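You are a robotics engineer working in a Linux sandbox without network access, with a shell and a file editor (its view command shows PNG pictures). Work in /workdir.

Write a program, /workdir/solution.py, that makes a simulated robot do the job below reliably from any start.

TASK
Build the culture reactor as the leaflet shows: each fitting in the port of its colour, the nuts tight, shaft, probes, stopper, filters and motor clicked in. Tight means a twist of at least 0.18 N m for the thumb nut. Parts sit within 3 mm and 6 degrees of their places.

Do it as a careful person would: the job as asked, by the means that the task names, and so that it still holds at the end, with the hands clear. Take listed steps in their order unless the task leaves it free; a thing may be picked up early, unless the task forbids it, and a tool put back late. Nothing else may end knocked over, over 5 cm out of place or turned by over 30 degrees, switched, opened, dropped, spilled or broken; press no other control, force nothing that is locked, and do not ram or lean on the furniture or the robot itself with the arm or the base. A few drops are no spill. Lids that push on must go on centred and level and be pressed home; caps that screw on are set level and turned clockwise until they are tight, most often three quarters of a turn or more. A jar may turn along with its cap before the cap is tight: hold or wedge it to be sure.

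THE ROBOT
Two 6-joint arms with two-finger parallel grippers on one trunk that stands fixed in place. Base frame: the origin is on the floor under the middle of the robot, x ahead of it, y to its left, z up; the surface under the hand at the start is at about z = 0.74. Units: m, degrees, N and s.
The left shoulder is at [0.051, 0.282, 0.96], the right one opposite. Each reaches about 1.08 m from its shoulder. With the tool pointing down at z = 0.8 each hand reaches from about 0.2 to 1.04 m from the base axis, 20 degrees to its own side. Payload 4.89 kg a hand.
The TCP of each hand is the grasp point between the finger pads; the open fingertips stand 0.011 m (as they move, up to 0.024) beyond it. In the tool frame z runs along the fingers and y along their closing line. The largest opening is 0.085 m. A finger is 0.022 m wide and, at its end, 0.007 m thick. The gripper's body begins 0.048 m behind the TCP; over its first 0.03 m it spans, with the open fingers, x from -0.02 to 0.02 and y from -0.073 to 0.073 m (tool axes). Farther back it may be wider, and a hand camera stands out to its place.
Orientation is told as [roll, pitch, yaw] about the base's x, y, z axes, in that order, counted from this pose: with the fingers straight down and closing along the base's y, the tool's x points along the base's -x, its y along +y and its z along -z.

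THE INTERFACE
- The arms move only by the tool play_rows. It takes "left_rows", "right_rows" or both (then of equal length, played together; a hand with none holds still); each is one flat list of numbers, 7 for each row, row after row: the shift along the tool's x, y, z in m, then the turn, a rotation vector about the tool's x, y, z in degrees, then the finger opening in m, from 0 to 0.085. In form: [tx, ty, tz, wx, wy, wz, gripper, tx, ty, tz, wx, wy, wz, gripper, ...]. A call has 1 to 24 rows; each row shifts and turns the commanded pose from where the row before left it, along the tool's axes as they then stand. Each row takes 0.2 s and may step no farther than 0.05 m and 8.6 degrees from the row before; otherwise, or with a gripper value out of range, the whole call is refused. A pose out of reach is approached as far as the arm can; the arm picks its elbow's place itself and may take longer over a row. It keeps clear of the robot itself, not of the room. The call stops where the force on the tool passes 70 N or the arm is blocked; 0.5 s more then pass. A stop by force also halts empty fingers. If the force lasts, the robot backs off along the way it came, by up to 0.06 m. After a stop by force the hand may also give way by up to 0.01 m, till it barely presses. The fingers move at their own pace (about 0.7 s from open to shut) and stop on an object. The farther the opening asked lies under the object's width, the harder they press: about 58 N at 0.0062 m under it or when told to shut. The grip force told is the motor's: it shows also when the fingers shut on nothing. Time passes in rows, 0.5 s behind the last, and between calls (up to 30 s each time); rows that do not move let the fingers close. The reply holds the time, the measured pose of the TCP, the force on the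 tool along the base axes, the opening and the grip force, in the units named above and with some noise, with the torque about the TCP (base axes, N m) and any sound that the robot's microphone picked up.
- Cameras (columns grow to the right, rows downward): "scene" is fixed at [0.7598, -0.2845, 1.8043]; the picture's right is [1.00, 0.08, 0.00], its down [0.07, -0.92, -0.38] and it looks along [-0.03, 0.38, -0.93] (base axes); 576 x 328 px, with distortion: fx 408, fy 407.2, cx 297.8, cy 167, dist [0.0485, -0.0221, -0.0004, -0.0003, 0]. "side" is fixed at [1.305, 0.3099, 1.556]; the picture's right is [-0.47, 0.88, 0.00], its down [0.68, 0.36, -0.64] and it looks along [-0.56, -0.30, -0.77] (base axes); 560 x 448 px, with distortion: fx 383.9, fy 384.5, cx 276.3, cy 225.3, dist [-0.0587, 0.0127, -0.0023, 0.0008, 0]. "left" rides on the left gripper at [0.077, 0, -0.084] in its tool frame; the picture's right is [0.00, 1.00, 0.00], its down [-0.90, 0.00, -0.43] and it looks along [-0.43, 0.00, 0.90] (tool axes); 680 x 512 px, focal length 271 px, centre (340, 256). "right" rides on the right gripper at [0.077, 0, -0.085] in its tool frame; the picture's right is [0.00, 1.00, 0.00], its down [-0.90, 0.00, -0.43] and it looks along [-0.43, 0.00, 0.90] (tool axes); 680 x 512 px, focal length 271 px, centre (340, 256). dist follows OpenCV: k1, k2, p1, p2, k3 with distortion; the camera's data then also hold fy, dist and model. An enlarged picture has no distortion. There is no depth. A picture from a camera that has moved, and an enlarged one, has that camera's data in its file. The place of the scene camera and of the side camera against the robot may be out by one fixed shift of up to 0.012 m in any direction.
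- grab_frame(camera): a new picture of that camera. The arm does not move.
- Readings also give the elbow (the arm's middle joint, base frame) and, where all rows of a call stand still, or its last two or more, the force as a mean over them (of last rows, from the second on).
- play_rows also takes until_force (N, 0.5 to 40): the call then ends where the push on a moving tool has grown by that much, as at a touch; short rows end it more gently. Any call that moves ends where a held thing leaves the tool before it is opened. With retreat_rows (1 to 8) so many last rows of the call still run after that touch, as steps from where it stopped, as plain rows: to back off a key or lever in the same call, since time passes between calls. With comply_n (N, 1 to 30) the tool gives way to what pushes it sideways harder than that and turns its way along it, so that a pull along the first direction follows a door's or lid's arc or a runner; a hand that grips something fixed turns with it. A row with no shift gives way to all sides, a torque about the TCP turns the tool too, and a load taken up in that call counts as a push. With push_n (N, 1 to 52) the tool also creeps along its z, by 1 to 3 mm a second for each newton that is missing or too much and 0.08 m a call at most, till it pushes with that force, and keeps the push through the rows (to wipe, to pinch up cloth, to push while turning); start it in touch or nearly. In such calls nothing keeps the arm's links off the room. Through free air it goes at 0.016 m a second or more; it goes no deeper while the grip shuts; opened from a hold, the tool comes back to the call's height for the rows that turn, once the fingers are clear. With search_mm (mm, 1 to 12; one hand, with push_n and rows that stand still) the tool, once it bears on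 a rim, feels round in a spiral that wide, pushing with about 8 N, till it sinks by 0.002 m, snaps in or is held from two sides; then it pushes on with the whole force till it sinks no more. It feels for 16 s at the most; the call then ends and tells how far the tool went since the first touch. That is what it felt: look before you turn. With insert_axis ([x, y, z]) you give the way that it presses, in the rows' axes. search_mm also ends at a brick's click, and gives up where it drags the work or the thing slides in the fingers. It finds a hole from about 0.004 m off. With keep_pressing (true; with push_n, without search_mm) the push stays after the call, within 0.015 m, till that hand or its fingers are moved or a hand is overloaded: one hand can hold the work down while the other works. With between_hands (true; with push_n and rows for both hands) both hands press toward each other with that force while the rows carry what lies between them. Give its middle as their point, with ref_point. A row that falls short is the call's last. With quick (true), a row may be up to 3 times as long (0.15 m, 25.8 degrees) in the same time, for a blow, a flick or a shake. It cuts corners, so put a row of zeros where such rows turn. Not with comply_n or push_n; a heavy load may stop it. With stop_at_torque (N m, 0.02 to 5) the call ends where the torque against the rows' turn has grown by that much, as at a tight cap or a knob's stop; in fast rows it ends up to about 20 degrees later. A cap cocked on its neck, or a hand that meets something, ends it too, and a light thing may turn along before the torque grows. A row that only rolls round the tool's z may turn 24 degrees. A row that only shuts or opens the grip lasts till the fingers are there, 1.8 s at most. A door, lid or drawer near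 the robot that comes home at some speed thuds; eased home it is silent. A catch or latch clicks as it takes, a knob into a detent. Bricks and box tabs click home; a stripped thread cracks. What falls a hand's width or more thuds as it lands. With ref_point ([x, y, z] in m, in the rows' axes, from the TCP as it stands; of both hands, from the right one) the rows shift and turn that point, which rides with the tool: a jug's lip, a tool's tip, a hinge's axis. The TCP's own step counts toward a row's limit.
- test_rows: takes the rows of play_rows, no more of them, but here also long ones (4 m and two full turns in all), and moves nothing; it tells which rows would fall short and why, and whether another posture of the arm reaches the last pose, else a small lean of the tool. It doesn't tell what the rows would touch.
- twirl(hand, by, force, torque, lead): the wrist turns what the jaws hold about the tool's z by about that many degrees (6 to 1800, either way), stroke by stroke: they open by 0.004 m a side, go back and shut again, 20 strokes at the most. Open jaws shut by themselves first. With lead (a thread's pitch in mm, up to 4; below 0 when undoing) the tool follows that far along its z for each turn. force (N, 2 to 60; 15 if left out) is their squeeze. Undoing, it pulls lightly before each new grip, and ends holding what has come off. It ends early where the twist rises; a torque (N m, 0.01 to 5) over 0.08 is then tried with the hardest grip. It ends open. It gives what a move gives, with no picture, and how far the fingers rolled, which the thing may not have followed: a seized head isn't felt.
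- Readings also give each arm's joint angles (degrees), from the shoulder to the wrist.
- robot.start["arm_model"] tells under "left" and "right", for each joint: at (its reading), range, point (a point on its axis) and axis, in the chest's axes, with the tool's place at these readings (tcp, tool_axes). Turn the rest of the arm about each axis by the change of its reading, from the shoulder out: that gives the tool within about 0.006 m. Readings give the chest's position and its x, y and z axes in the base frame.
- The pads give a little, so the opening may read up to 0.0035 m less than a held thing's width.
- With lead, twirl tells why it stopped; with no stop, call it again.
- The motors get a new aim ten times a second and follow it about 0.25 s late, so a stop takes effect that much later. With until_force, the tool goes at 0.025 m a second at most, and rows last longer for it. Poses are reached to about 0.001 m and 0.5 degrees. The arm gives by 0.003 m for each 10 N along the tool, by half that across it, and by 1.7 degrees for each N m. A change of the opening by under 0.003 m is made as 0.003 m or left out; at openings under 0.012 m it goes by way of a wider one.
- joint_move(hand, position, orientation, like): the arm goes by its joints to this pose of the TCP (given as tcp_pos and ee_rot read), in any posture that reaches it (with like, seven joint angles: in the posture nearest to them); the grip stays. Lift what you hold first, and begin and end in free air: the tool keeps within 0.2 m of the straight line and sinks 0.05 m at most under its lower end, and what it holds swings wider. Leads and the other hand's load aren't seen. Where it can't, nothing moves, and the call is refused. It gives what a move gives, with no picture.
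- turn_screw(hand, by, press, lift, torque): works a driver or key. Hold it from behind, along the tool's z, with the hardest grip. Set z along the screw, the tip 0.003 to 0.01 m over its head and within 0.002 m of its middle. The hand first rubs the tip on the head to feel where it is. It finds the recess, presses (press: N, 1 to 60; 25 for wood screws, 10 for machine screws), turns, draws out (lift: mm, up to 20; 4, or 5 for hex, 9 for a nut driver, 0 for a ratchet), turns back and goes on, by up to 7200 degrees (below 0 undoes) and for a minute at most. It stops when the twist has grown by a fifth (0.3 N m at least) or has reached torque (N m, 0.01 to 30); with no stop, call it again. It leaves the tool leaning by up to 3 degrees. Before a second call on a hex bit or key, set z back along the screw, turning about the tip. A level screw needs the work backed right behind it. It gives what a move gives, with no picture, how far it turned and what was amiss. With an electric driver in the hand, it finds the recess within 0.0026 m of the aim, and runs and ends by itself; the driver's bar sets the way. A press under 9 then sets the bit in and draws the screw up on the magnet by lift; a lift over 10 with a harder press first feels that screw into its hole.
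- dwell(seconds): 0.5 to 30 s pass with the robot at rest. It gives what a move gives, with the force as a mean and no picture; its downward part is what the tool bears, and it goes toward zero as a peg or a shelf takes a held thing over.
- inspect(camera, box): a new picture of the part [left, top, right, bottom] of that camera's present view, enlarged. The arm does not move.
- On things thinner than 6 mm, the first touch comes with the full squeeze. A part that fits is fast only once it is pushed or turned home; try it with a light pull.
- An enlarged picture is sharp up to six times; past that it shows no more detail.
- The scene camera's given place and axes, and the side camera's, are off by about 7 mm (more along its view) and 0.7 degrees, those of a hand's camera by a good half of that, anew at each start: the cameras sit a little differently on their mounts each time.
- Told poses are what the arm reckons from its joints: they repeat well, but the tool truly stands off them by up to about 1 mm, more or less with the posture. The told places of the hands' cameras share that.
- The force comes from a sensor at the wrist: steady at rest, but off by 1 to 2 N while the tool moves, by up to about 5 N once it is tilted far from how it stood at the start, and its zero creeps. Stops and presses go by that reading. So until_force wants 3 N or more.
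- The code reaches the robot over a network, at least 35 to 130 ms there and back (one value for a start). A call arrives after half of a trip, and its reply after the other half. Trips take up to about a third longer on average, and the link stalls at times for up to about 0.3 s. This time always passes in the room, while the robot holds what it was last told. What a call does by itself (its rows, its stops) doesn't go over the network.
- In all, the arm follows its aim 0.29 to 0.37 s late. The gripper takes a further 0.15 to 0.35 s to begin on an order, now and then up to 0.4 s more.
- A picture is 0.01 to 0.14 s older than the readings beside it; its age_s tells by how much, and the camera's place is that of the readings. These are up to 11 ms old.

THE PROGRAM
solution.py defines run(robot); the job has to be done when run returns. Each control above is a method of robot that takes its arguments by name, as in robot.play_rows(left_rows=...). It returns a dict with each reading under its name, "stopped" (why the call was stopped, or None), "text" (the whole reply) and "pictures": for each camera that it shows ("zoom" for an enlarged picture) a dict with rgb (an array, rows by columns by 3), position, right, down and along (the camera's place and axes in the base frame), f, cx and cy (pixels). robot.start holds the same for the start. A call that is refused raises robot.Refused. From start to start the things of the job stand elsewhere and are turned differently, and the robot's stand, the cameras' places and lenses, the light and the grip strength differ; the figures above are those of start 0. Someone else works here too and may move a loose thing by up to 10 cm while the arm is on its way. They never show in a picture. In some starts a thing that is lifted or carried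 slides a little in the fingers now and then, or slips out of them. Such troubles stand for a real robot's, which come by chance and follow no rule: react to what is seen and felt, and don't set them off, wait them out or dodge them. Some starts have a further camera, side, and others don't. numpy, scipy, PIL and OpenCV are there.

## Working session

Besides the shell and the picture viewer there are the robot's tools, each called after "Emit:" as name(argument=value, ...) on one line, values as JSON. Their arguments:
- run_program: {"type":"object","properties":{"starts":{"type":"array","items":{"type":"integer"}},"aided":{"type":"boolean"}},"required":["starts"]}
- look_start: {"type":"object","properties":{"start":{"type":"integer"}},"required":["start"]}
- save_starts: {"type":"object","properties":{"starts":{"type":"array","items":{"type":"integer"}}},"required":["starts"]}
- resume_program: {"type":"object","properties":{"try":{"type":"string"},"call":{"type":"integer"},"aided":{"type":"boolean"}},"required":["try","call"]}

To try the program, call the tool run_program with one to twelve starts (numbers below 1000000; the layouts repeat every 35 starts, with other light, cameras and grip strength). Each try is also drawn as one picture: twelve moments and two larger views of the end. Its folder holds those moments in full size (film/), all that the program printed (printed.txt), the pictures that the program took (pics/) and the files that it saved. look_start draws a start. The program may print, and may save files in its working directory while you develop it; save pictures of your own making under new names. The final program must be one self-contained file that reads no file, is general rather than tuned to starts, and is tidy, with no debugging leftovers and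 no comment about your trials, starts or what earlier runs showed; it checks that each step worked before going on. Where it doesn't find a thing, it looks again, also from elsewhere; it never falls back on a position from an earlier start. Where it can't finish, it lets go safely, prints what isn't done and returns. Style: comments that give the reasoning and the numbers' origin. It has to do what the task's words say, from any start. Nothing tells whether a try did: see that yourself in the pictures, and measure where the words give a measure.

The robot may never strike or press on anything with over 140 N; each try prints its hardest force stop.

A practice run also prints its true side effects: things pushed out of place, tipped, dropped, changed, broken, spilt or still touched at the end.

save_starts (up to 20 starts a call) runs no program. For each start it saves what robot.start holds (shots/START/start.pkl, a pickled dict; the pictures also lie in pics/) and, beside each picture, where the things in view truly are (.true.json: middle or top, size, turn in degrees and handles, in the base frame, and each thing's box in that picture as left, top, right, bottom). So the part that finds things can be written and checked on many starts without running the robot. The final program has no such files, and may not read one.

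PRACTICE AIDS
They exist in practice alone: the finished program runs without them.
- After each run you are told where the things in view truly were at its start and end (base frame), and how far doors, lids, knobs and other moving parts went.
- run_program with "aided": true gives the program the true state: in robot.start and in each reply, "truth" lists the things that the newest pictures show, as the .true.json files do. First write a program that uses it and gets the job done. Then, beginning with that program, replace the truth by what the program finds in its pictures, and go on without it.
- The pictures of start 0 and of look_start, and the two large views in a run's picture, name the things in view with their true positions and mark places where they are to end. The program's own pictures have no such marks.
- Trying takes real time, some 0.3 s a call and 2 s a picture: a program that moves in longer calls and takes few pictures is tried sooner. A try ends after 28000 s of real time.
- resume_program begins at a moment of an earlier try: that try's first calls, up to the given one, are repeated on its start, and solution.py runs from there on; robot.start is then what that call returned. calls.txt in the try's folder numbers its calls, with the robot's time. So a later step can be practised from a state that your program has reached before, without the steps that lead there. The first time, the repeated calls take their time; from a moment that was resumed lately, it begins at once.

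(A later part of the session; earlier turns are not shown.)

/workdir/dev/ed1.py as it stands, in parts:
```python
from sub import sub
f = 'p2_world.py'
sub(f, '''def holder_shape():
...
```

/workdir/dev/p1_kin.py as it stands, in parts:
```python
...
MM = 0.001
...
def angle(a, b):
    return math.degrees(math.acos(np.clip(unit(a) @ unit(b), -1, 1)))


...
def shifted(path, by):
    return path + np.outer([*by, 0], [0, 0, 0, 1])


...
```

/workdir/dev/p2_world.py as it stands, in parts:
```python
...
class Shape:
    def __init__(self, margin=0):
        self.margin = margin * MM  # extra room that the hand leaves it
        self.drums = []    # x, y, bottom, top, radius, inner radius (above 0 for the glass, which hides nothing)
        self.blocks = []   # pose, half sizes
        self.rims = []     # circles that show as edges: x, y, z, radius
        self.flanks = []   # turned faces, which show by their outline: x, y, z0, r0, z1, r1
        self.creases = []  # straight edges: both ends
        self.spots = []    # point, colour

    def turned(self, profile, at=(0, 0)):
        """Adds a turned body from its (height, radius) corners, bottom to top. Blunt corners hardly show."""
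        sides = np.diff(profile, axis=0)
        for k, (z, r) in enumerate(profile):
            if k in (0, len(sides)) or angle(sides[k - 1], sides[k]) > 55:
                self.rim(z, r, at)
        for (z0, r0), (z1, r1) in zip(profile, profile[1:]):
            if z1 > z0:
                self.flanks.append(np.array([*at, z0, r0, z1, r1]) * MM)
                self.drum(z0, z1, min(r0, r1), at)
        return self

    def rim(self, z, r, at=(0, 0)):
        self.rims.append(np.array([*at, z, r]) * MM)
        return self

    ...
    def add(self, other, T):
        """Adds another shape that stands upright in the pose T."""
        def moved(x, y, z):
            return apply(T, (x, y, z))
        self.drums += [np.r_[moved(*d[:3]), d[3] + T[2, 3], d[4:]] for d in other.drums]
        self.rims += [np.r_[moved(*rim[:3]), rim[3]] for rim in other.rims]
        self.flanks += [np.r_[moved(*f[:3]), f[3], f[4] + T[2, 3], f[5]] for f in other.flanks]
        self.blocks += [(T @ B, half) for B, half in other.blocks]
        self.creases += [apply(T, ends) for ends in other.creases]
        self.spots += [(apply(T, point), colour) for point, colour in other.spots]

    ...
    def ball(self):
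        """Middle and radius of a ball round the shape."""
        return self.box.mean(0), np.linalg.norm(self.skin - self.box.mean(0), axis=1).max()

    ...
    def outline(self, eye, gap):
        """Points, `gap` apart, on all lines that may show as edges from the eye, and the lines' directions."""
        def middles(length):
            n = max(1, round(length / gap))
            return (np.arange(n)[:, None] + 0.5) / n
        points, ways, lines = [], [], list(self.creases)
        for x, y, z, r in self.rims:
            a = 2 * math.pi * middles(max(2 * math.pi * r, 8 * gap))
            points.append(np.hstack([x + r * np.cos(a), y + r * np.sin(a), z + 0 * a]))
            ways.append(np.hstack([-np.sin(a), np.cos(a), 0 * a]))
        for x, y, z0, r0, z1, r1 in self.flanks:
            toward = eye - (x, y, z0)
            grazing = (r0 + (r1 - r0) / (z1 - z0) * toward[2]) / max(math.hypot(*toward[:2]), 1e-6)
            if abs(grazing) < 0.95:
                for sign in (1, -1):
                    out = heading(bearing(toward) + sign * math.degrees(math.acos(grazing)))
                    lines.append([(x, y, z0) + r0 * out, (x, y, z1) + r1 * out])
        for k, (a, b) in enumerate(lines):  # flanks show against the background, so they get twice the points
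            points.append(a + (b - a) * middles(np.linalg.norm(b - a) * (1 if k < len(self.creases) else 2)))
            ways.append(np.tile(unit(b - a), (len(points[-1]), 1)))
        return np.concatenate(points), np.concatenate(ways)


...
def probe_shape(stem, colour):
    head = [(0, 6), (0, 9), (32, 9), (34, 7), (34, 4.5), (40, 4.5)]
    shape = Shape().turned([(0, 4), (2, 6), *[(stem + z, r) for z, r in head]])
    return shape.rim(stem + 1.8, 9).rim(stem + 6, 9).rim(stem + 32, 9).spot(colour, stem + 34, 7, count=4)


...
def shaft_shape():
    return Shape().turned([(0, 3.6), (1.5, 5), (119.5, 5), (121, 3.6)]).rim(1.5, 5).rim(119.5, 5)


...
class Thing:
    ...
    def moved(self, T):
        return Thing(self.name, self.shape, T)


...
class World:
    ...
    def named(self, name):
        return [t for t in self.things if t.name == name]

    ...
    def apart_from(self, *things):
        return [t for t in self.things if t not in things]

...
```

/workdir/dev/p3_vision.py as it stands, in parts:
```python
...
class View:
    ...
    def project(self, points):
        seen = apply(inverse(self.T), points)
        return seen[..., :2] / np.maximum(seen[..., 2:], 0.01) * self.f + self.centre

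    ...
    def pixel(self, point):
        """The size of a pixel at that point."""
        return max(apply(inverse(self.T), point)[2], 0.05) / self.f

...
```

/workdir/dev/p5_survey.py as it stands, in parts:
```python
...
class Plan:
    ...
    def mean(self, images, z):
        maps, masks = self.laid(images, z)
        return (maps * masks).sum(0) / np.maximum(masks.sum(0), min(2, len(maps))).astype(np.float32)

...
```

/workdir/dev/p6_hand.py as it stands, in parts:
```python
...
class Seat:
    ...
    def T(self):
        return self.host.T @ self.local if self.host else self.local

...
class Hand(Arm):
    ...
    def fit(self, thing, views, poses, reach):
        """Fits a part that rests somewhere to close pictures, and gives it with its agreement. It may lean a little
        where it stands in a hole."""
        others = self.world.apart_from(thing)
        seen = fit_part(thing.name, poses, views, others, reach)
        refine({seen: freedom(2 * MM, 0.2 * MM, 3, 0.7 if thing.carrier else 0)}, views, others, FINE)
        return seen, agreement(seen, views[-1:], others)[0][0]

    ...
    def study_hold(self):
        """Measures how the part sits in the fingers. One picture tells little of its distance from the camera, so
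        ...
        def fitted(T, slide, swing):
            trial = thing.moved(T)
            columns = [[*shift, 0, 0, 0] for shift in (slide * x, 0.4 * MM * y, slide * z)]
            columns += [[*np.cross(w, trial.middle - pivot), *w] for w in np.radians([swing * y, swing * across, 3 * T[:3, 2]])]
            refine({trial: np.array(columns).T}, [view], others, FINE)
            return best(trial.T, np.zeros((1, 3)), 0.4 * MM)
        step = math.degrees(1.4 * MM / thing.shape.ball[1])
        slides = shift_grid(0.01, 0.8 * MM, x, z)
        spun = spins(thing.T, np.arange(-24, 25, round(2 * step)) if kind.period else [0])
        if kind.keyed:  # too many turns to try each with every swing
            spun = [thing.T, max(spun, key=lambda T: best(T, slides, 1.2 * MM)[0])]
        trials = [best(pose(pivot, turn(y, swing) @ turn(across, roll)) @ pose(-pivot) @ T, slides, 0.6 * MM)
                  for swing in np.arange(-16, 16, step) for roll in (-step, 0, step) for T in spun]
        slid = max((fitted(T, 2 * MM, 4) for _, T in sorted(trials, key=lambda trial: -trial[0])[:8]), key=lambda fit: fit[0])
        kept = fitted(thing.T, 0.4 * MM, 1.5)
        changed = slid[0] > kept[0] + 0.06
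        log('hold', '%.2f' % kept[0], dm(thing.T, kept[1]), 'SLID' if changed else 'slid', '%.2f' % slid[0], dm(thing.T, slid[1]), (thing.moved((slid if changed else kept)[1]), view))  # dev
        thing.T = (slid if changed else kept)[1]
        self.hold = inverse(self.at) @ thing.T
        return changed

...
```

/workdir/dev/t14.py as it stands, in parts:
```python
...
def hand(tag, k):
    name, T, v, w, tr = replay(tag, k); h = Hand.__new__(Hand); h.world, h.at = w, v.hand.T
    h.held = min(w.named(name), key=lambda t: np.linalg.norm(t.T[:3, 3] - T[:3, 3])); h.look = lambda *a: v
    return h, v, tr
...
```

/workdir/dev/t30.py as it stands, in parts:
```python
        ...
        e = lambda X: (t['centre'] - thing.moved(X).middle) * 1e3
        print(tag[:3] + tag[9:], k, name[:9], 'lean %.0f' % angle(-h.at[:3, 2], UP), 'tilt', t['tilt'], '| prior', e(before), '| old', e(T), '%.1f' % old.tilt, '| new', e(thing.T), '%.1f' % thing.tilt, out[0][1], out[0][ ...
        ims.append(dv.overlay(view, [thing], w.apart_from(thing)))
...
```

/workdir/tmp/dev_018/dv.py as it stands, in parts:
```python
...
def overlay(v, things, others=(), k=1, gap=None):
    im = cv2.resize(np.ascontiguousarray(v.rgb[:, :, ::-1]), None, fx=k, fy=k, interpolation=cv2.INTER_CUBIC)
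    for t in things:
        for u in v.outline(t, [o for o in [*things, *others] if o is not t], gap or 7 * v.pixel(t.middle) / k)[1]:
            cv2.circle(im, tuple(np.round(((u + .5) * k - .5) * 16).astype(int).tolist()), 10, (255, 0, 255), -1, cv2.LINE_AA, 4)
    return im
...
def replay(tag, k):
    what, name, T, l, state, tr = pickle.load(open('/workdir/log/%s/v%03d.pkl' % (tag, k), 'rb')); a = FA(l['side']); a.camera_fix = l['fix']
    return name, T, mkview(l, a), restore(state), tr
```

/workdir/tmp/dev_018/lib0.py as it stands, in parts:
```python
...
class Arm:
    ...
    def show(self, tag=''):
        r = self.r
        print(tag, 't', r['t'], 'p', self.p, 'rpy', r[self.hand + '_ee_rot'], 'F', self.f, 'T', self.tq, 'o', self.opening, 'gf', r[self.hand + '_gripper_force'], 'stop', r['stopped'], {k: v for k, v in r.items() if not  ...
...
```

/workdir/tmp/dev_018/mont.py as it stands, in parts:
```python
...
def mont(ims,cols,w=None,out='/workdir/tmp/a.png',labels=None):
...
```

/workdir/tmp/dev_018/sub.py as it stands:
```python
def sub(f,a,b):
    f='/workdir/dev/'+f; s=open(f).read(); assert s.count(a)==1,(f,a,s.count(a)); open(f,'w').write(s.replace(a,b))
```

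```bash
cd /workdir/dev; (./py t30.py probe,pipe,condenser,stopper 018 019 > /workdir/tmp/h1.txt 2>&1 &) ; ./py t30.py probe,pipe,condenser,stopper 024 026 > /workdir/tmp/h2.txt 2>&1; sleep 20; cat /workdir/tmp/h1.txt /workdir/tmp/h2.txt | sed 's/  */ /g; s/\[ /[/g' | cut -c1-150
```

```text
0180 56 blanking lean 30 tilt 0 | prior [0.4 -0.2 -1. ] | old [-0. -0.8 -1.1] 0.7 | new [-0. -0.8 -1.1] 0.8 0.59 slid 0.60
0180 61 temperatu lean 0 tilt 1 | prior [0.7 -0.5 -0.3] | old [0.2 -1.3 -0.3] 1.2 | new [0.1 -1.2 -0.4] 1.2 0.69 slid 0.69
0180 66 oxygen pr lean 1 tilt 1 | prior [-0.5 -0.5 -0.4] | old [-0.9 -0.9 -0.2] 0.4 | new [-0.8 -0.8 -0.3] 0.3 0.79 slid 0.79
0180 71 acidity p lean 0 tilt 0 | prior [-0.9 0.2 -0.1] | old [-0.6 -0.7 0.3] 0.2 | new [-0.7 -0.7 0.3] 0.2 0.68 slid 0.68
0180 76 vent cond lean 0 tilt 0 | prior [0.4 0.4 -0.1] | old [-0.6 -1. -0.1] 1.2 | new [-0.4 -0.9 -0.3] 1.2 0.55 slid 0.60
0180 81 air pipe lean 0 tilt 1 | prior [0.6 -1. -0.4] | old [-0.2 -1.9 -0.3] 0.9 | new [-0.2 -1.5 -0.4] 0.7 0.77 slid 0.78
01826 3 blanking lean 0 tilt 90 | prior [1.6 0.8 0.8] | old [0.9 1.9 0.8] 89.9 | new [0.9 1.9 0.8] 89.7 0.60 slid 0.61
01826 62 blanking lean 45 tilt 0 | prior [0.6 -0.5 -1.1] | old [0.2 -0.5 -0.8] 0.3 | new [0.2 -0.5 -0.8] 0.2 0.62 slid 0.60
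01826 67 temperatu lean 0 tilt 1 | prior [-0. 0.8 -0.1] | old [-0.1 0.4 -0.1] 0.7 | new [-0.1 0.5 -0.1] 0.7 0.77 slid 0.78
01826 72 oxygen pr lean 22 tilt 1 | prior [-0.5 -0.1 -0.6] | old [-0.4 0. -0.5] 0.8 | new [-0.7 0.2 -0.6] 0.9 0.71 slid 0.72
01826 77 acidity p lean 12 tilt 3 | prior [1.1 -1.5 0.6] | old [0.7 0.4 0.1] 3.1 | new [0.7 0.4 0.4] 3.4 0.56 slid 0.56
01826 82 vent cond lean 12 tilt 1 | prior [0.3 -0.8 -0.1] | old [-0.2 -0. -0.2] 0.6 | new [-0.1 -0. -0.2] 0.7 0.66 slid 0.67
01826 87 air pipe lean 12 tilt 1 | prior [0.5 0.2 -0. ] | old [0.1 -0.3 0.3] 0.8 | new [0.1 -0.3 0.1] 0.9 0.79 slid 0.79
0183 53 blanking lean 15 tilt 90 | prior [0.7 -0.2 -0.6] | old [0.9 -0.7 -0.1] 89.7 | new [0.9 -0.6 -0.2] 89.5 0.64 slid 0.65
0183 56 blanking lean 60 tilt 1 | prior [0.1 -0.1 0.5] | old [0. -0.4 -0. ] 0.3 | new [0. -0.4 -0.2] 0.4 0.68 slid 0.69
0183 61 temperatu lean 1 tilt 0 | prior [0.1 0.3 0.3] | old [-0. 0.4 0.4] 0.5 | new [-0. 0.4 0.4] 0.6 0.56 slid 0.56
0183 66 oxygen pr lean 0 tilt 0 | prior [0.7 0.1 -0.2] | old [-0.1 -0.7 -0.3] 0.7 | new [-0. -0.6 -0.5] 0.6 0.74 slid 0.75
0183 71 acidity p lean 0 tilt 1 | prior [-0.2 -0.4 -0.1] | old [-0.3 -0.1 -0.1] 0.5 | new [-0.3 -0.1 -0.1] 0.6 0.63 slid 0.64
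0183 76 vent cond lean 0 tilt 0 | prior [0.1 0.1 0.2] | old [-0.5 -0.3 0.4] 0.4 | new [-0.4 -0.3 0.3] 0.4 0.60 slid 0.64
0183 81 air pipe lean 0 tilt 1 | prior [-0.1 -0.2 -0.2] | old [-0.4 -1.2 -0.1] 1.0 | new [-0.3 -0.9 -0.2] 0.7 0.76 slid 0.76
0187 74 blanking lean 30 tilt 1 | prior [0.7 0.1 -0.2] | old [0.5 -0.1 -0.1] 1.1 | new [0.5 -0.1 -0.1] 1.2 0.58 slid 0.58
0187 79 temperatu lean 0 tilt 0 | prior [0.4 -0.4 0.2] | old [0.4 -0.3 0.2] 0.3 | new [0.4 -0.3 0.2] 0.3 0.51 slid 0.51
0187 84 oxygen pr lean 1 tilt 0 | prior [-0.4 0.5 0.2] | old [-0. -0.2 0. ] 0.6 | new [-0. -0. 0.] 0.6 0.60 slid 0.60
0187 89 acidity p lean 0 tilt 0 | prior [-0.3 -0.8 0.1] | old [0.6 -0.7 0.2] 0.6 | new [0.5 -0.8 0.3] 0.5 0.59 slid 0.59
0187 94 vent cond lean 0 tilt 0 | prior [-0.1 -0.4 0.4] | old [-0. -0.6 0.6] 0.1 | new [-0. -0.5 0.6] 0.2 0.65 slid 0.66
0187 99 air pipe lean 0 tilt 0 | prior [0.2 -0.4 -0.1] | old [1.2 -1.3 -0.3] 0.9 | new [1. -1.1 -0.5] 0.8 0.65 slid 0.69
0189 58 blanking lean 2 tilt 90 | prior [-0.2 -0.1 0.1] | old [-0.8 0. -0.1] 90.1 | new [-0.8 -0.1 -0.1] 89.6 0.71 slid 0.71
0189 61 blanking lean 30 tilt 0 | prior [-0.6 -0.1 1.3] | old [-1. -0.3 0.6] 0.2 | new [-1. -0.2 0.6] 0.2 0.56 slid 0.56
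0189 66 temperatu lean 1 tilt 1 | prior [0.1 -0.4 0.4] | old [-0.2 -0.4 0.3] 0.6 | new [-0.1 -0.4 0.3] 0.6 0.76 slid 0.77
0189 71 oxygen pr lean 0 tilt 1 | prior [-0.3 -0.6 0.2] | old [-0.5 0.1 0.4] 0.5 | new [-0.5 0.1 0.4] 0.5 0.66 slid 0.65
0189 76 acidity p lean 0 tilt 0 | prior [0.8 0.2 0.3] | old [0. -0. 0.] 0.6 | new [0.1 0.3 -0. ] 0.2 0.56 slid 0.57
0189 81 vent cond lean 0 tilt 1 | prior [0.5 0.1 -0.2] | old [0.3 0. 0.1] 0.7 | new [0.3 0. 0.1] 0.7 0.70 slid 0.71
0189 86 air pipe lean 0 tilt 0 | prior [-0.2 0.6 0.2] | old [-1.7 0.6 0.1] 1.0 | new [-1.4 0.5 -0. ] 0.9 0.79 slid 0.80
01911 63 blanking lean 30 tilt 1 | prior [0.3 -0.7 -0. ] | old [0.3 -1. -0. ] 0.5 | new [0.3 -1. -0. ] 0.5 0.68 slid 0.69
01911 68 temperatu lean 0 tilt 0 | prior [0.5 0.1 0.1] | old [0.4 -0.4 0. ] 0.6 | new [0.4 -0.3 0. ] 0.6 0.64 slid 0.64
01911 73 oxygen pr lean 0 tilt 1 | prior [0.8 -0.6 0.1] | old [0.5 -1.2 -0. ] 1.5 | new [0.5 -1.2 -0. ] 1.5 0.78 slid 0.79
01911 78 acidity p lean 0 tilt 0 | prior [-0.7 0.4 0.2] | old [-0.6 -0.3 0.5] 0.3 | new [-0.6 -0.3 0.4] 0.3 0.69 slid 0.70
01911 83 vent cond lean 0 tilt 1 | prior [0.1 -0.5 -0.3] | old [-0.2 -0.9 -0.1] 1.1 | new [-0.2 -0.9 -0.1] 1.1 0.57 slid 0.59
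01911 88 air pipe lean 0 tilt 1 | prior [0.5 -0.5 0.3] | old [0.6 -0.8 0.5] 0.7 | new [0.5 -0.8 0.5] 0.7 0.78 slid 0.79
0192 3 blanking lean 0 tilt 90 | prior [0.8 0.5 0.1] | old [1.2 -0.4 -0.3] 89.7 | new [1.2 -0.4 -0.3] 89.7 0.57 slid 0.56
0192 60 blanking lean 30 tilt 0 | prior [-0.1 0.1 -1.1] | old [-0.1 -0.6 -0.5] 0.1 | new [-0.1 -0.6 -0.5] 0.1 0.56 slid 0.57
0192 65 temperatu lean 0 tilt 1 | prior [-0.2 -0.3 0.1] | old [-0.4 -0.5 0.1] 0.9 | new [-0.4 -0.5 0.1] 0.9 0.70 slid 0.70
0192 70 oxygen pr lean 0 tilt 0 | prior [-0.3 -0.1 -0.3] | old [-0.4 -0.6 -0.5] 0.8 | new [-0.4 -0.5 -0.5] 0.6 0.69 slid 0.70
0192 75 acidity p lean 0 tilt 0 | prior [-0.7 -0.6 0.5] | old [-0.5 -1. 0.6] 0.2 | new [-0.6 -1. 0.6] 0.2 0.67 slid 0.67
0192 80 vent cond lean 0 tilt 1 | prior [-0.3 -1.1 0.3] | old [-0.2 -1.1 0.4] 0.7 | new [-0.2 -1.1 0.4] 0.7 0.65 slid 0.67
0192 85 air pipe lean 0 tilt 0 | prior [0.5 -0.4 0.2] | old [0.2 -0.3 0.5] 0.5 | new [0.2 -0.3 0.5] 0.5 0.71 slid 0.71
0195 57 blanking lean 30 tilt 0 | prior [-0.3 -0.3 0.7] | old [0. -0.6 0.1] 0.4 | new [0. -0.6 0.1] 0.4 0.63 slid 0.63
0195 62 temperatu lean 0 tilt 0 | prior [0.4 -0.6 0. ] | old [0.9 -0.8 0.2] 0.4 | new [0.8 -0.8 0.2] 0.3 0.73 slid 0.72
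0195 67 oxygen pr lean 0 tilt 0 | prior [-0.1 -1.2 -0. ] | old [-0.2 -1.2 0. ] 0.4 | new [-0.2 -1.2 0. ] 0.4 0.77 slid 0.78
0195 72 acidity p lean 0 tilt 0 | prior [0.3 -0.2 0.1] | old [0.4 0.4 -0.1] 0.1 | new [0.3 0.4 -0.1] 0.2 0.67 slid 0.68
0195 77 vent cond lean 0 tilt 0 | prior [-0.6 -0.5 -0.2] | old [-0.6 -0.6 0. ] 0.5 | new [-0.6 -0.6 0. ] 0.5 0.62 slid 0.64
0195 82 air pipe lean 0 tilt 0 | prior [-1. -0.9 -0.3] | old [-0.6 -2. -0.2] 0.9 | new [-0.6 -1.9 -0.2] 0.7 0.79 slid 0.80
02418 63 blanking lean 30 tilt 0 | prior [0.6 -0.9 0.4] | old [0.5 -0.9 -0. ] 0.1 | new [0.5 -0.9 -0. ] 0.1 0.73 slid 0.73
02418 68 temperatu lean 0 tilt 1 | prior [1.3 0.1 -0.1] | old [1.6 -0.3 -0.3] 1.0 | new [1.6 -0.3 -0.3] 1.0 0.69 slid 0.69
02418 73 oxygen pr lean 22 tilt 1 | prior [0.4 -0.1 -0.1] | old [-0. 0.3 0.1] 1.2 | new [0.4 0.5 0. ] 0.6 0.79 slid 0.80
02418 78 acidity p lean 0 tilt 0 | prior [0.6 0.1 0.1] | old [0.5 0.3 0.1] 0.1 | new [0.4 0.3 0.1] 0.1 0.72 slid 0.71
02418 83 vent cond lean 13 tilt 1 | prior [0.6 0.7 -0.1] | old [0.6 0.3 -0.1] 0.5 | new [0.6 0.3 -0.1] 0.6 0.69 slid 0.70
02418 88 air pipe lean 12 tilt 0 | prior [1. -0.2 0.3] | old [1.4 -0. 0.5] 0.3 | new [1.5 -0.1 0.5] 0.4 0.78 slid 0.78
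02433 70 blanking lean 52 tilt 1 | prior [-0.7 0.2 -0.6] | old [-1.2 -0.3 -0.5] 0.4 | new [-1.2 -0.3 -0.5] 0.4 0.47 slid 0.46
02433 75 temperatu lean 0 tilt 0 | prior [0.1 -0.3 -0. ] | old [-0.7 -0.4 -0.2] 0.8 | new [-0.6 -0.4 -0.2] 0.7 0.67 slid 0.67
02433 80 oxygen pr lean 0 tilt 0 | prior [0.2 -1. 0.4] | old [0.2 -1.1 0.3] 0.4 | new [0.2 -1. 0.3] 0.3 0.61 slid 0.61
02433 85 acidity p lean 0 tilt 0 | prior [-0.7 -0.5 -0.3] | old [-0.4 -1. -0.2] 0.5 | new [-0.4 -1. -0.2] 0.5 0.69 slid 0.68
02433 90 vent cond lean 0 tilt 1 | prior [0.7 -1.9 0.7] | old [0.4 -1.7 0.9] 1.2 | new [0.4 -1.7 0.9] 1.1 0.68 slid 0.69
02433 95 air pipe lean 0 tilt 1 | prior [1.2 -1.1 0.5] | old [0.8 -1.3 0.8] 0.5 | new [0.7 -1.3 0.9] 0.5 0.77 slid 0.77
0261 85 blanking lean 52 tilt 0 | prior [0.1 0.2 -0.5] | old [-1.8 -0. -0.5] 4.1 | new [-1.5 -0.1 -0.8] 3.5 0.60 SLID 0.71
0261 86 blanking lean 48 tilt 4 | prior [-1.8 -0.5 -0.4] | old [-1.9 -0.4 -0.3] 0.2 | new [-1.9 -0.4 -0.3] 0.2 0.67 slid 0.72
0261 91 temperatu lean 1 tilt 1 | prior [-0.1 -0.2 -0.5] | old [-0.9 0.4 -0.7] 1.3 | new [-0.9 0.4 -0.7] 1.3 0.61 slid 0.62
0261 96 oxygen pr lean 13 tilt 1 | prior [-0.1 -0.6 0.5] | old [0. 0.5 0.2] 0.8 | new [0.1 0.6 0.2] 1.0 0.79 slid 0.79
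0261 108 acidity p lean 30 tilt 1 | prior [0.2 -0.8 -0.1] | old [-0.9 0.4 -0.5] 1.4 | new [-1. 0.4 -0.5] 1.3 0.43 SLID 0.72
0261 109 acidity p lean 30 tilt 1 | prior [-1.1 0.6 -0.6] | old [-1. 0.6 -0.5] 0.9 | new [-1. 0.6 -0.5] 0.9 0.69 slid 0.72
0261 128 air pipe lean 2 tilt 88 | prior [0. -0.3 0.1] | old [-0.5 0. -0.1] 87.9 | new [-0.5 0. -0.1] 87.9 0.79 slid 0.79
0261 131 air pipe lean 60 tilt 0 | prior [0.1 -0.2 -0.5] | old [-0.8 0.1 -0.7] 0.1 | new [-0.8 0.2 -0.7] 0.0 0.72 slid 0.78
02621 71 blanking lean 0 tilt 90 | prior [-0.8 0.8 0.8] | old [-1.5 1.4 0.7] 89.4 | new [-1.5 1.4 0.7] 89.4 0.57 slid 0.58
02621 77 blanking lean 30 tilt 90 | prior [0.1 -0.5 -0.2] | old [-0.1 0. 0.2] 90.4 | new [-0.1 0. 0.2] 90.5 0.50 slid 0.51
02621 80 blanking lean 52 tilt 2 | prior [0.3 -0.4 -0.2] | old [-0.3 1. -0.1] 2.1 | new [-0.3 0.9 -0.1] 2.1 0.66 SLID 0.75
02621 81 blanking lean 50 tilt 3 | prior [-0.3 1.5 -0.3] | old [-0.3 1.6 -0.3] 0.4 | new [-0.4 1.6 -0.3] 0.5 0.73 slid 0.73
02621 86 temperatu lean 0 tilt 1 | prior [-0.1 1.2 -0.1] | old [0.4 1.4 -0.1] 0.5 | new [0.4 1.4 -0.1] 0.5 0.61 slid 0.62
02621 91 oxygen pr lean 0 tilt 0 | prior [0.5 1.2 0.4] | old [0.4 0.8 0.4] 0.4 | new [0.4 0.9 0.4] 0.3 0.63 slid 0.64
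02621 101 acidity p lean 30 tilt 3 | prior [-1.5 -1.3 -0.4] | old [0.6 1.3 0.5] 4.2 | new [0.7 1.4 0.3] 4.3 0.71 SLID 0.81
02621 102 acidity p lean 33 tilt 1 | prior [0.9 1.8 0.4] | old [0.5 1.8 0.7] 0.4 | new [0.5 1.8 0.7] 0.4 0.90 slid 0.90
02621 107 vent cond lean 0 tilt 1 | prior [0.3 1.4 -0.6] | old [0.4 1.4 -0.3] 0.7 | new [0.4 1.4 -0.3] 0.7 0.64 slid 0.65
02621 112 air pipe lean 0 tilt 0 | prior [-0.8 1.6 -0.1] | old [0. 2. 0.3] 0.1 | new [0. 2.1 0.3] 0.1 0.72 slid 0.72
02624 74 blanking lean 15 tilt 90 | prior [-0.3 -0.1 0. ] | old [-0.4 0.6 0.6] 90.0 | new [-0.4 0.6 0.6] 90.1 0.67 slid 0.68
02624 77 blanking lean 30 tilt 1 | prior [-0.5 -0.4 -2.1] | old [-0.2 0.5 -1.3] 1.8 | new [-0.2 0.5 -1.2] 1.7 0.59 slid 0.62
02624 82 temperatu lean 0 tilt 0 | prior [-0.7 1.1 0.3] | old [-0.8 1.6 0.2] 0.3 | new [-0.7 1.6 0.2] 0.3 0.66 slid 0.67
02624 87 oxygen pr lean 0 tilt 0 | prior [-1.5 -0. 0.1] | old [-1.1 1.3 0.7] 0.1 | new [-1.5 0.9 0.5] 0.2 0.63 slid 0.67
02624 88 oxygen pr lean 0 tilt 0 | prior [-0.3 1.2 1. ] | old [-0.3 1.2 0.9] 0.2 | new [-0.3 1.2 0.9] 0.2 0.65 slid 0.65
02624 97 acidity p lean 18 tilt 88 | prior [-0. -0.1 -0.5] | old [-0.1 0.5 -1.3] 88.4 | new [-0.1 0.5 -1.3] 88.4 0.64 slid 0.65
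02624 100 acidity p lean 45 tilt 1 | prior [-0. -0.7 1.3] | old [-1. 0.7 0. ] 0.5 | new [-8.3 4.1 5.1] 8.9 0.54 SLID 0.71
02624 101 acidity p lean 44 tilt 1 | prior [-0.5 0.8 -0.4] | old [-0.5 1.4 -0.5] 0.5 | new [-0.6 1.3 -0.5] 0.4 0.69 slid 0.73
02624 106 vent cond lean 0 tilt 1 | prior [0.5 -0.1 -0.2] | old [-0.4 0.8 -0.2] 0.9 | new [-0.4 0.8 -0.2] 0.9 0.65 slid 0.68
02624 111 air pipe lean 0 tilt 0 | prior [-0.7 0.1 -0.4] | old [-0.2 0.2 -0. ] 0.5 | new [-0.2 0.3 0. ] 0.5 0.76 slid 0.76
02634 59 blanking lean 1 tilt 90 | prior [0.5 0.2 -0.7] | old [0.3 -0.5 -0.7] 89.9 | new [0.3 -0.5 -0.7] 89.9 0.55 slid 0.56
02634 62 blanking lean 30 tilt 1 | prior [-0.2 -0.4 1.1] | old [-0. -0.5 0.6] 1.0 | new [-0. -0.5 0.6] 1.0 0.68 slid 0.68
02634 67 temperatu lean 0 tilt 0 | prior [-0.1 0.2 0.5] | old [-0.7 -0.3 0.5] 0.6 | new [-0.7 -0.3 0.5] 0.6 0.58 slid 0.58
02634 72 oxygen pr lean 0 tilt 0 | prior [-0.4 -0.4 0.5] | old [-0.3 -0.7 0.6] 0.8 | new [-0.3 -0.7 0.6] 0.8 0.76 slid 0.77
02634 83 acidity p lean 60 tilt 0 | prior [0.1 -0.8 -0.2] | old [0. -0.9 0.3] 0.0 | new [-0. -0.9 0.3] 0.1 0.68 slid 0.69
02634 88 vent cond lean 0 tilt 0 | prior [0.4 0.1 -0.5] | old [0.1 0.3 -0.3] 0.2 | new [0.1 0.3 -0.3] 0.2 0.55 slid 0.59
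02634 93 air pipe lean 0 tilt 0 | prior [-0.2 0.3 -0.5] | old [-0.6 0.3 -0.4] 0.7 | new [-0.6 0.3 -0.4] 0.6 0.63 slid 0.63
```

```bash
cd /workdir/dev; cat > t31.py <<'EOF'
"""replay study_hold on given pictures, show prior and result"""
import sys
from p7_job import *
import dv, p1_kin
ims = []
for a in sys.argv[1:]:
    tag, k = a.split(':'); name, T, view, w, tr = dv.replay(tag, int(k))
    thing = min(w.named(name), key=lambda t: np.linalg.norm(t.T[:3, 3] - T[:3, 3]))
    h = Hand.__new__(Hand); h.world, h.held, h.at = w, thing, view.hand.T; h.look = lambda *a: view
    p1_kin.LOG[:] = [lambda *a: print(*a[:-1])]
    c = view.project(thing.middle).astype(int); r = int(1.0 * thing.shape.ball[1] / view.pixel(thing.middle)); r = min(r, 150)
    def crop(): 
        im = dv.overlay(view, [thing], w.apart_from(thing), k=3); im = cv2.copyMakeBorder(im, 600, 600, 600, 600, 0)
        return im[600 + 3 * (c[1] - r):600 + 3 * (c[1] + r), 600 + 3 * (c[0] - r):600 + 3 * (c[0] + r)]
    ims.append(crop()); h.study_hold(); ims.append(crop())
dv.mont(ims, 4, 480)
EOF
./py t31.py 026_start24:100 026_start1:85 026_start21:80 026_start1:108
```

```text
hold 0.54 ([-0.2, -0.4, -0.0], [0.2, 0.3, -0.0]) SLID 0.71 ([16.0, -8.7, -3.1], [-3.9, -8.1, -1.4])
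hold 0.60 ([0.6, -0.2, 0.5], [-0.0, -0.0, 0.0]) SLID 0.71 ([2.4, 0.9, 0.3], [1.8, -2.9, -0.7])
hold 0.66 ([-0.5, -1.2, 0.4], [-0.8, 1.1, -0.1]) SLID 0.75 ([0.9, -1.8, -0.1], [-1.5, -1.1, -0.4])
hold 0.43 ([-0.6, -1.5, 0.5], [-0.8, 0.7, -0.4]) SLID 0.72 ([1.3, -2.6, 0.4], [-1.5, -0.2, -0.1])
```

View /workdir/tmp/a.png

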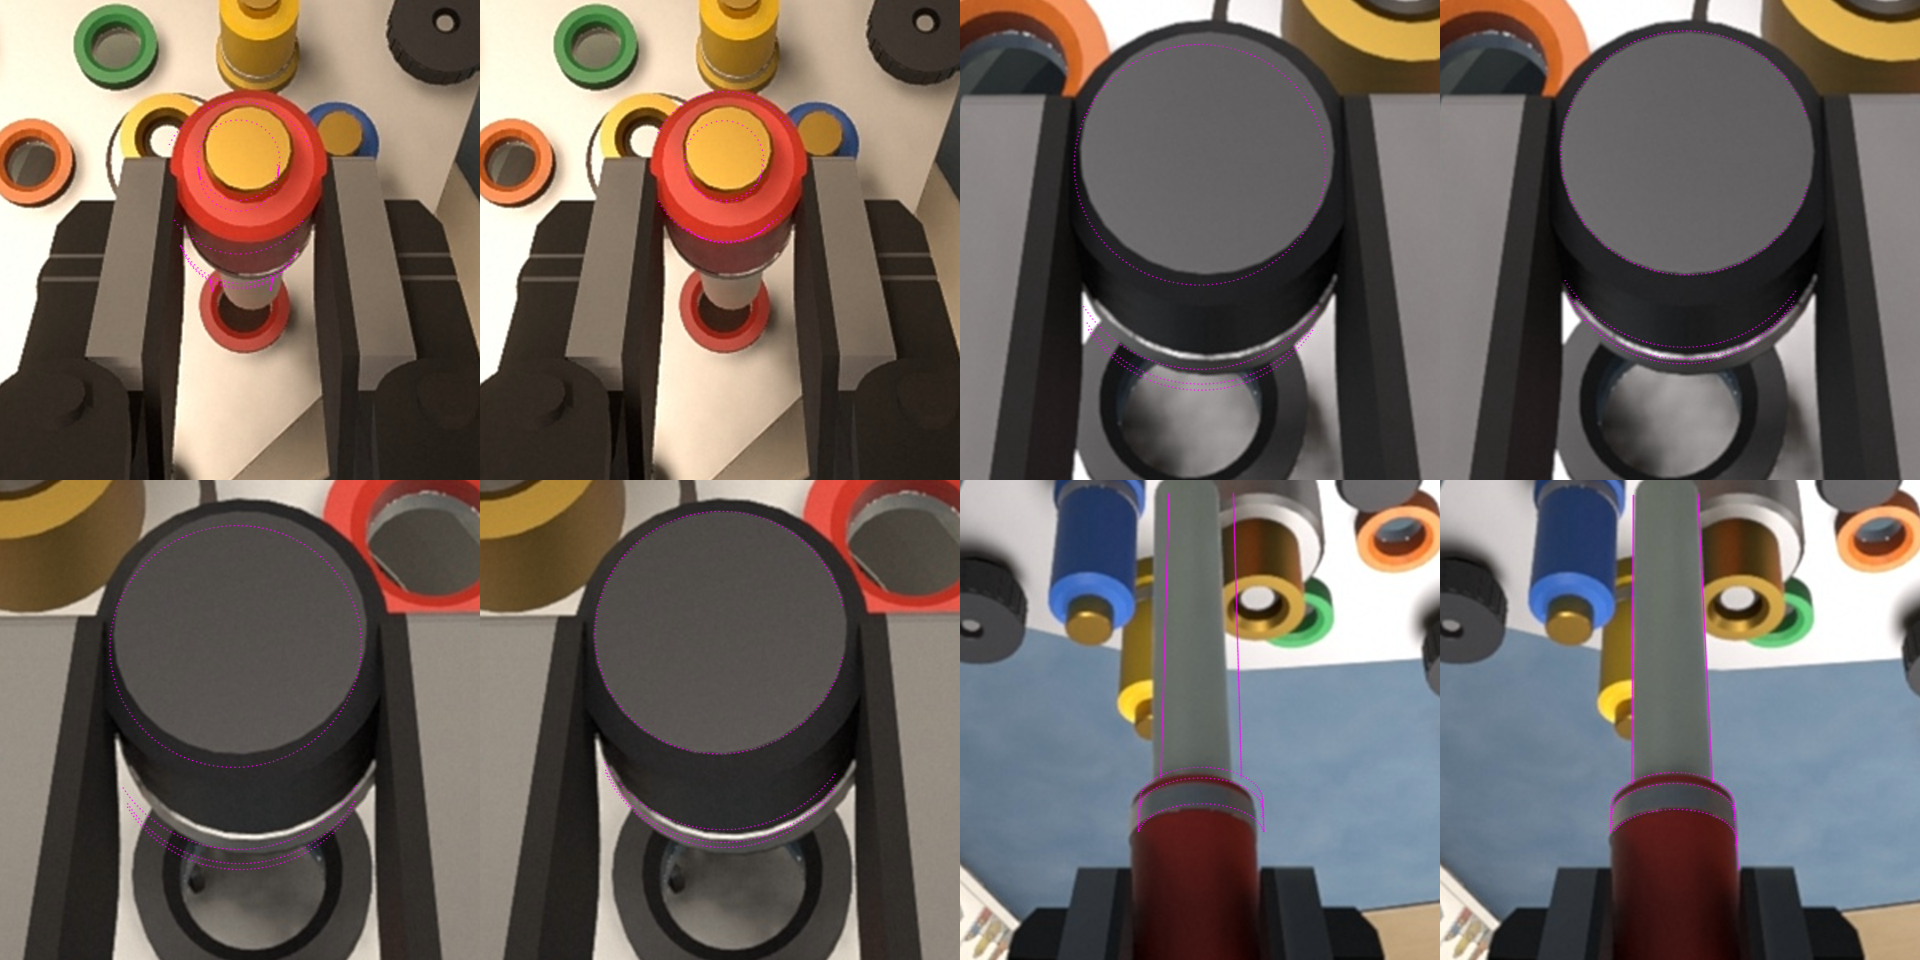

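```bash
cd /workdir/dev; cat > e.py <<'EOF'
from sub import sub
sub('p2_world.py', """        \"\"\"Adds a turned body from its (height, radius) corners, bottom to top. Blunt corners hardly show.\"\"\"
        sides = np.diff(profile, axis=0)
        for k, (z, r) in enumerate(profile):
            if k in (0, len(sides)) or angle(sides[k - 1], sides[k]) > 55:
                self.rim(z, r, at)
""", """        \"\"\"Adds a turned body from its (height, radius) corners, bottom to top. Blunt corners hardly show,
        except against the background.\"\"\"
        sides = np.diff(profile, axis=0)
        for k, (z, r) in enumerate(profile):
            if k in (0, len(sides)) or angle(sides[k - 1], sides[k]) > 55:
                self.rim(z, r, at)
            else:
                self.bends.append(np.r_[np.array([*at, z, r]) * MM, sides[k - 1:k + 1, 1] / sides[k - 1:k + 1, 0]])
""")
sub('p2_world.py', """        self.flanks = []   # turned""", """        self.bends = []    # blunt circles: x, y, z, radius, and how the faces below and above them flare
        self.flanks = []   # turned""")
sub('p2_world.py', """        self.flanks += [""", """        self.bends += [np.r_[moved(*bend[:3]), bend[3:]] for bend in other.bends]
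        self.flanks += [""")
sub('p2_world.py', """        for x, y, z, r in self.rims:
            a = 2 * math.pi * middles(max(2 * math.pi * r, 8 * gap))
""", """        for x, y, z, r, *flares in self.rims + self.bends:
            a = 2 * math.pi * middles(max(2 * math.pi * r, 8 * gap))
            if flares:  # only where one of the two faces is turned away
                facing = (eye[0] - x) * np.cos(a) + (eye[1] - y) * np.sin(a) - r - np.multiply(flares, eye[2] - z)
                a = a[facing.prod(1) < 0]
""")
sub('p2_world.py', ".rim(1.5, 5).rim(119.5, 5)\n", "\n")
sub('p2_world.py', ".rim(stem + 32, 9).spot", ".spot")
sub('p6_hand.py', """        kept = fitted(thing.T, 0.4 * MM, 1.5)
""", """        kept = max((fitted(shifted(thing.T, off * MM * (x + z)), 0.5 * MM, 1.2) for off in (0, -0.9, 0.9)), key=lambda fit: fit[0])
""")
sub('t30.py', "        print(tag[:3]", "        E.append([np.linalg.norm(e(X)[:2]) for X in (before, T, thing.T)])\n        if E[-1][2] > 1.7 or out[0][3] == 'SLID' or 'V' in os.environ: print(tag[:3]")
sub('t30.py', "ims = []\n", "ims = []; E = []\n")
sub('t30.py', "if ims:", "E = np.array(E); print(len(E), 'mean', E.mean(0).round(2).tolist(), 'rms', np.sqrt((E ** 2).mean(0)).round(2).tolist())\nif ims:")
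EOF
./py e.py; (./py t30.py probe,pipe,condenser,stopper,shaft 018 019 > /workdir/tmp/h1.txt 2>&1 &) ; ./py t30.py probe,pipe,condenser,stopper,shaft 024 026 > /workdir/tmp/h2.txt 2>&1; sleep 10; cat /workdir/tmp/h1.txt /workdir/tmp/h2.txt | sed 's/  */ /g; s/\[ /[/g' | cut -c1-150
```

```text
/workdir/dev/p2_world.py:36: RuntimeWarning: divide by zero encountered in divide
 self.bends.append(np.r_[np.array([*at, z, r]) * MM, sides[k - 1:k + 1, 1] / sides[k - 1:k + 1, 0]])
01826 3 blanking lean 0 tilt 90 | prior [1.6 0.8 0.8] | old [0.9 1.9 0.8] 89.9 | new [0.9 1.9 0.9] 89.6 0.63 slid 0.63
0195 82 air pipe lean 0 tilt 0 | prior [-1. -0.9 -0.3] | old [-0.6 -2. -0.2] 0.9 | new [-0.5 -1.6 0.1] 0.3 0.79 slid 0.79
64 mean [0.68, 0.81, 0.74] rms [0.77, 0.93, 0.83]
/workdir/dev/p2_world.py:36: RuntimeWarning: divide by zero encountered in divide
 self.bends.append(np.r_[np.array([*at, z, r]) * MM, sides[k - 1:k + 1, 1] / sides[k - 1:k + 1, 0]])
0261 86 blanking lean 48 tilt 4 | prior [-1.8 -0.5 -0.4] | old [-1.9 -0.4 -0.3] 0.2 | new [-1.9 -0.4 -0.1] 0.2 0.66 slid 0.67
0261 108 acidity p lean 30 tilt 1 | prior [0.2 -0.8 -0.1] | old [-0.9 0.4 -0.5] 1.4 | new [-0.7 0.5 -0.7] 1.1 0.58 SLID 0.71
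02621 71 blanking lean 0 tilt 90 | prior [-0.8 0.8 0.8] | old [-1.5 1.4 0.7] 89.4 | new [-1.6 1.4 0.9] 89.3 0.62 slid 0.62
02621 101 acidity p lean 30 tilt 3 | prior [-1.5 -1.3 -0.4] | old [0.6 1.3 0.5] 4.2 | new [0.7 1.4 0.3] 4.3 0.73 SLID 0.81
02621 102 acidity p lean 33 tilt 1 | prior [0.9 1.8 0.4] | old [0.5 1.8 0.7] 0.4 | new [0.5 1.8 1.1] 0.4 0.90 slid 0.90
02621 112 air pipe lean 0 tilt 0 | prior [-0.8 1.6 -0.1] | old [0. 2. 0.3] 0.1 | new [0. 2. 0.6] 0.1 0.70 slid 0.70
02624 8 stirrer s lean 0 tilt 0 | prior [-1.6 1.4 0.1] | old [-0.9 1.6 0.1] 0.3 | new [-0.9 1.6 0.1] 0.4 0.65 slid 0.66
02624 100 acidity p lean 45 tilt 1 | prior [-0. -0.7 1.3] | old [-1. 0.7 0. ] 0.5 | new [-8.4 4.1 5.6] 8.8 0.60 SLID 0.69
02631 13 stirrer s lean 19 tilt 4 | prior [-2.4 -2.3 -0.3] | old [-2.5 -2.4 -0.1] 0.2 | new [0.4 0.7 0.7] 3.7 0.64 SLID 0.86
02631 15 stirrer s lean 18 tilt 5 | prior [-3.2 -2.6 0.2] | old [-2.1 -2.1 0.2] 1.6 | new [0.9 1.2 1.5] 5.3 0.40 SLID 0.88
02631 17 stirrer s lean 20 tilt 5 | prior [-3.8 -1.3 -0.1] | old [-4.5 -1.7 4. ] 2.1 | new [0.6 0.9 1.1] 4.5 0.50 SLID 0.78
02631 18 stirrer s lean 18 tilt 7 | prior [-4.1 -1.9 4.4] | old [-3.4 -1.3 4.1] 1.2 | new [0.7 0.5 -0.4] 6.9 0.35 SLID 0.75
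02631 25 stirrer s lean 19 tilt 7 | prior [-0.3 -4.2 4.7] | old [0.7 -4.6 9. ] 1.0 | new [0.8 1.5 3.2] 6.6 0.45 SLID 0.89
02631 26 stirrer s lean 19 tilt 7 | prior [0.4 -5. 9.4] | old [0.4 -5.4 9.4] 0.4 | new [0.6 0.2 1.2] 7.3 0.45 SLID 0.86
0264 13 stirrer s lean 11 tilt 1 | prior [1.5 1.7 2. ] | old [1.3 1.5 2. ] 0.4 | new [1.5 1.6 1.9] 0.5 0.83 slid 0.83
63 mean [1.23, 1.46, 1.22] rms [1.66, 1.83, 1.67]
```

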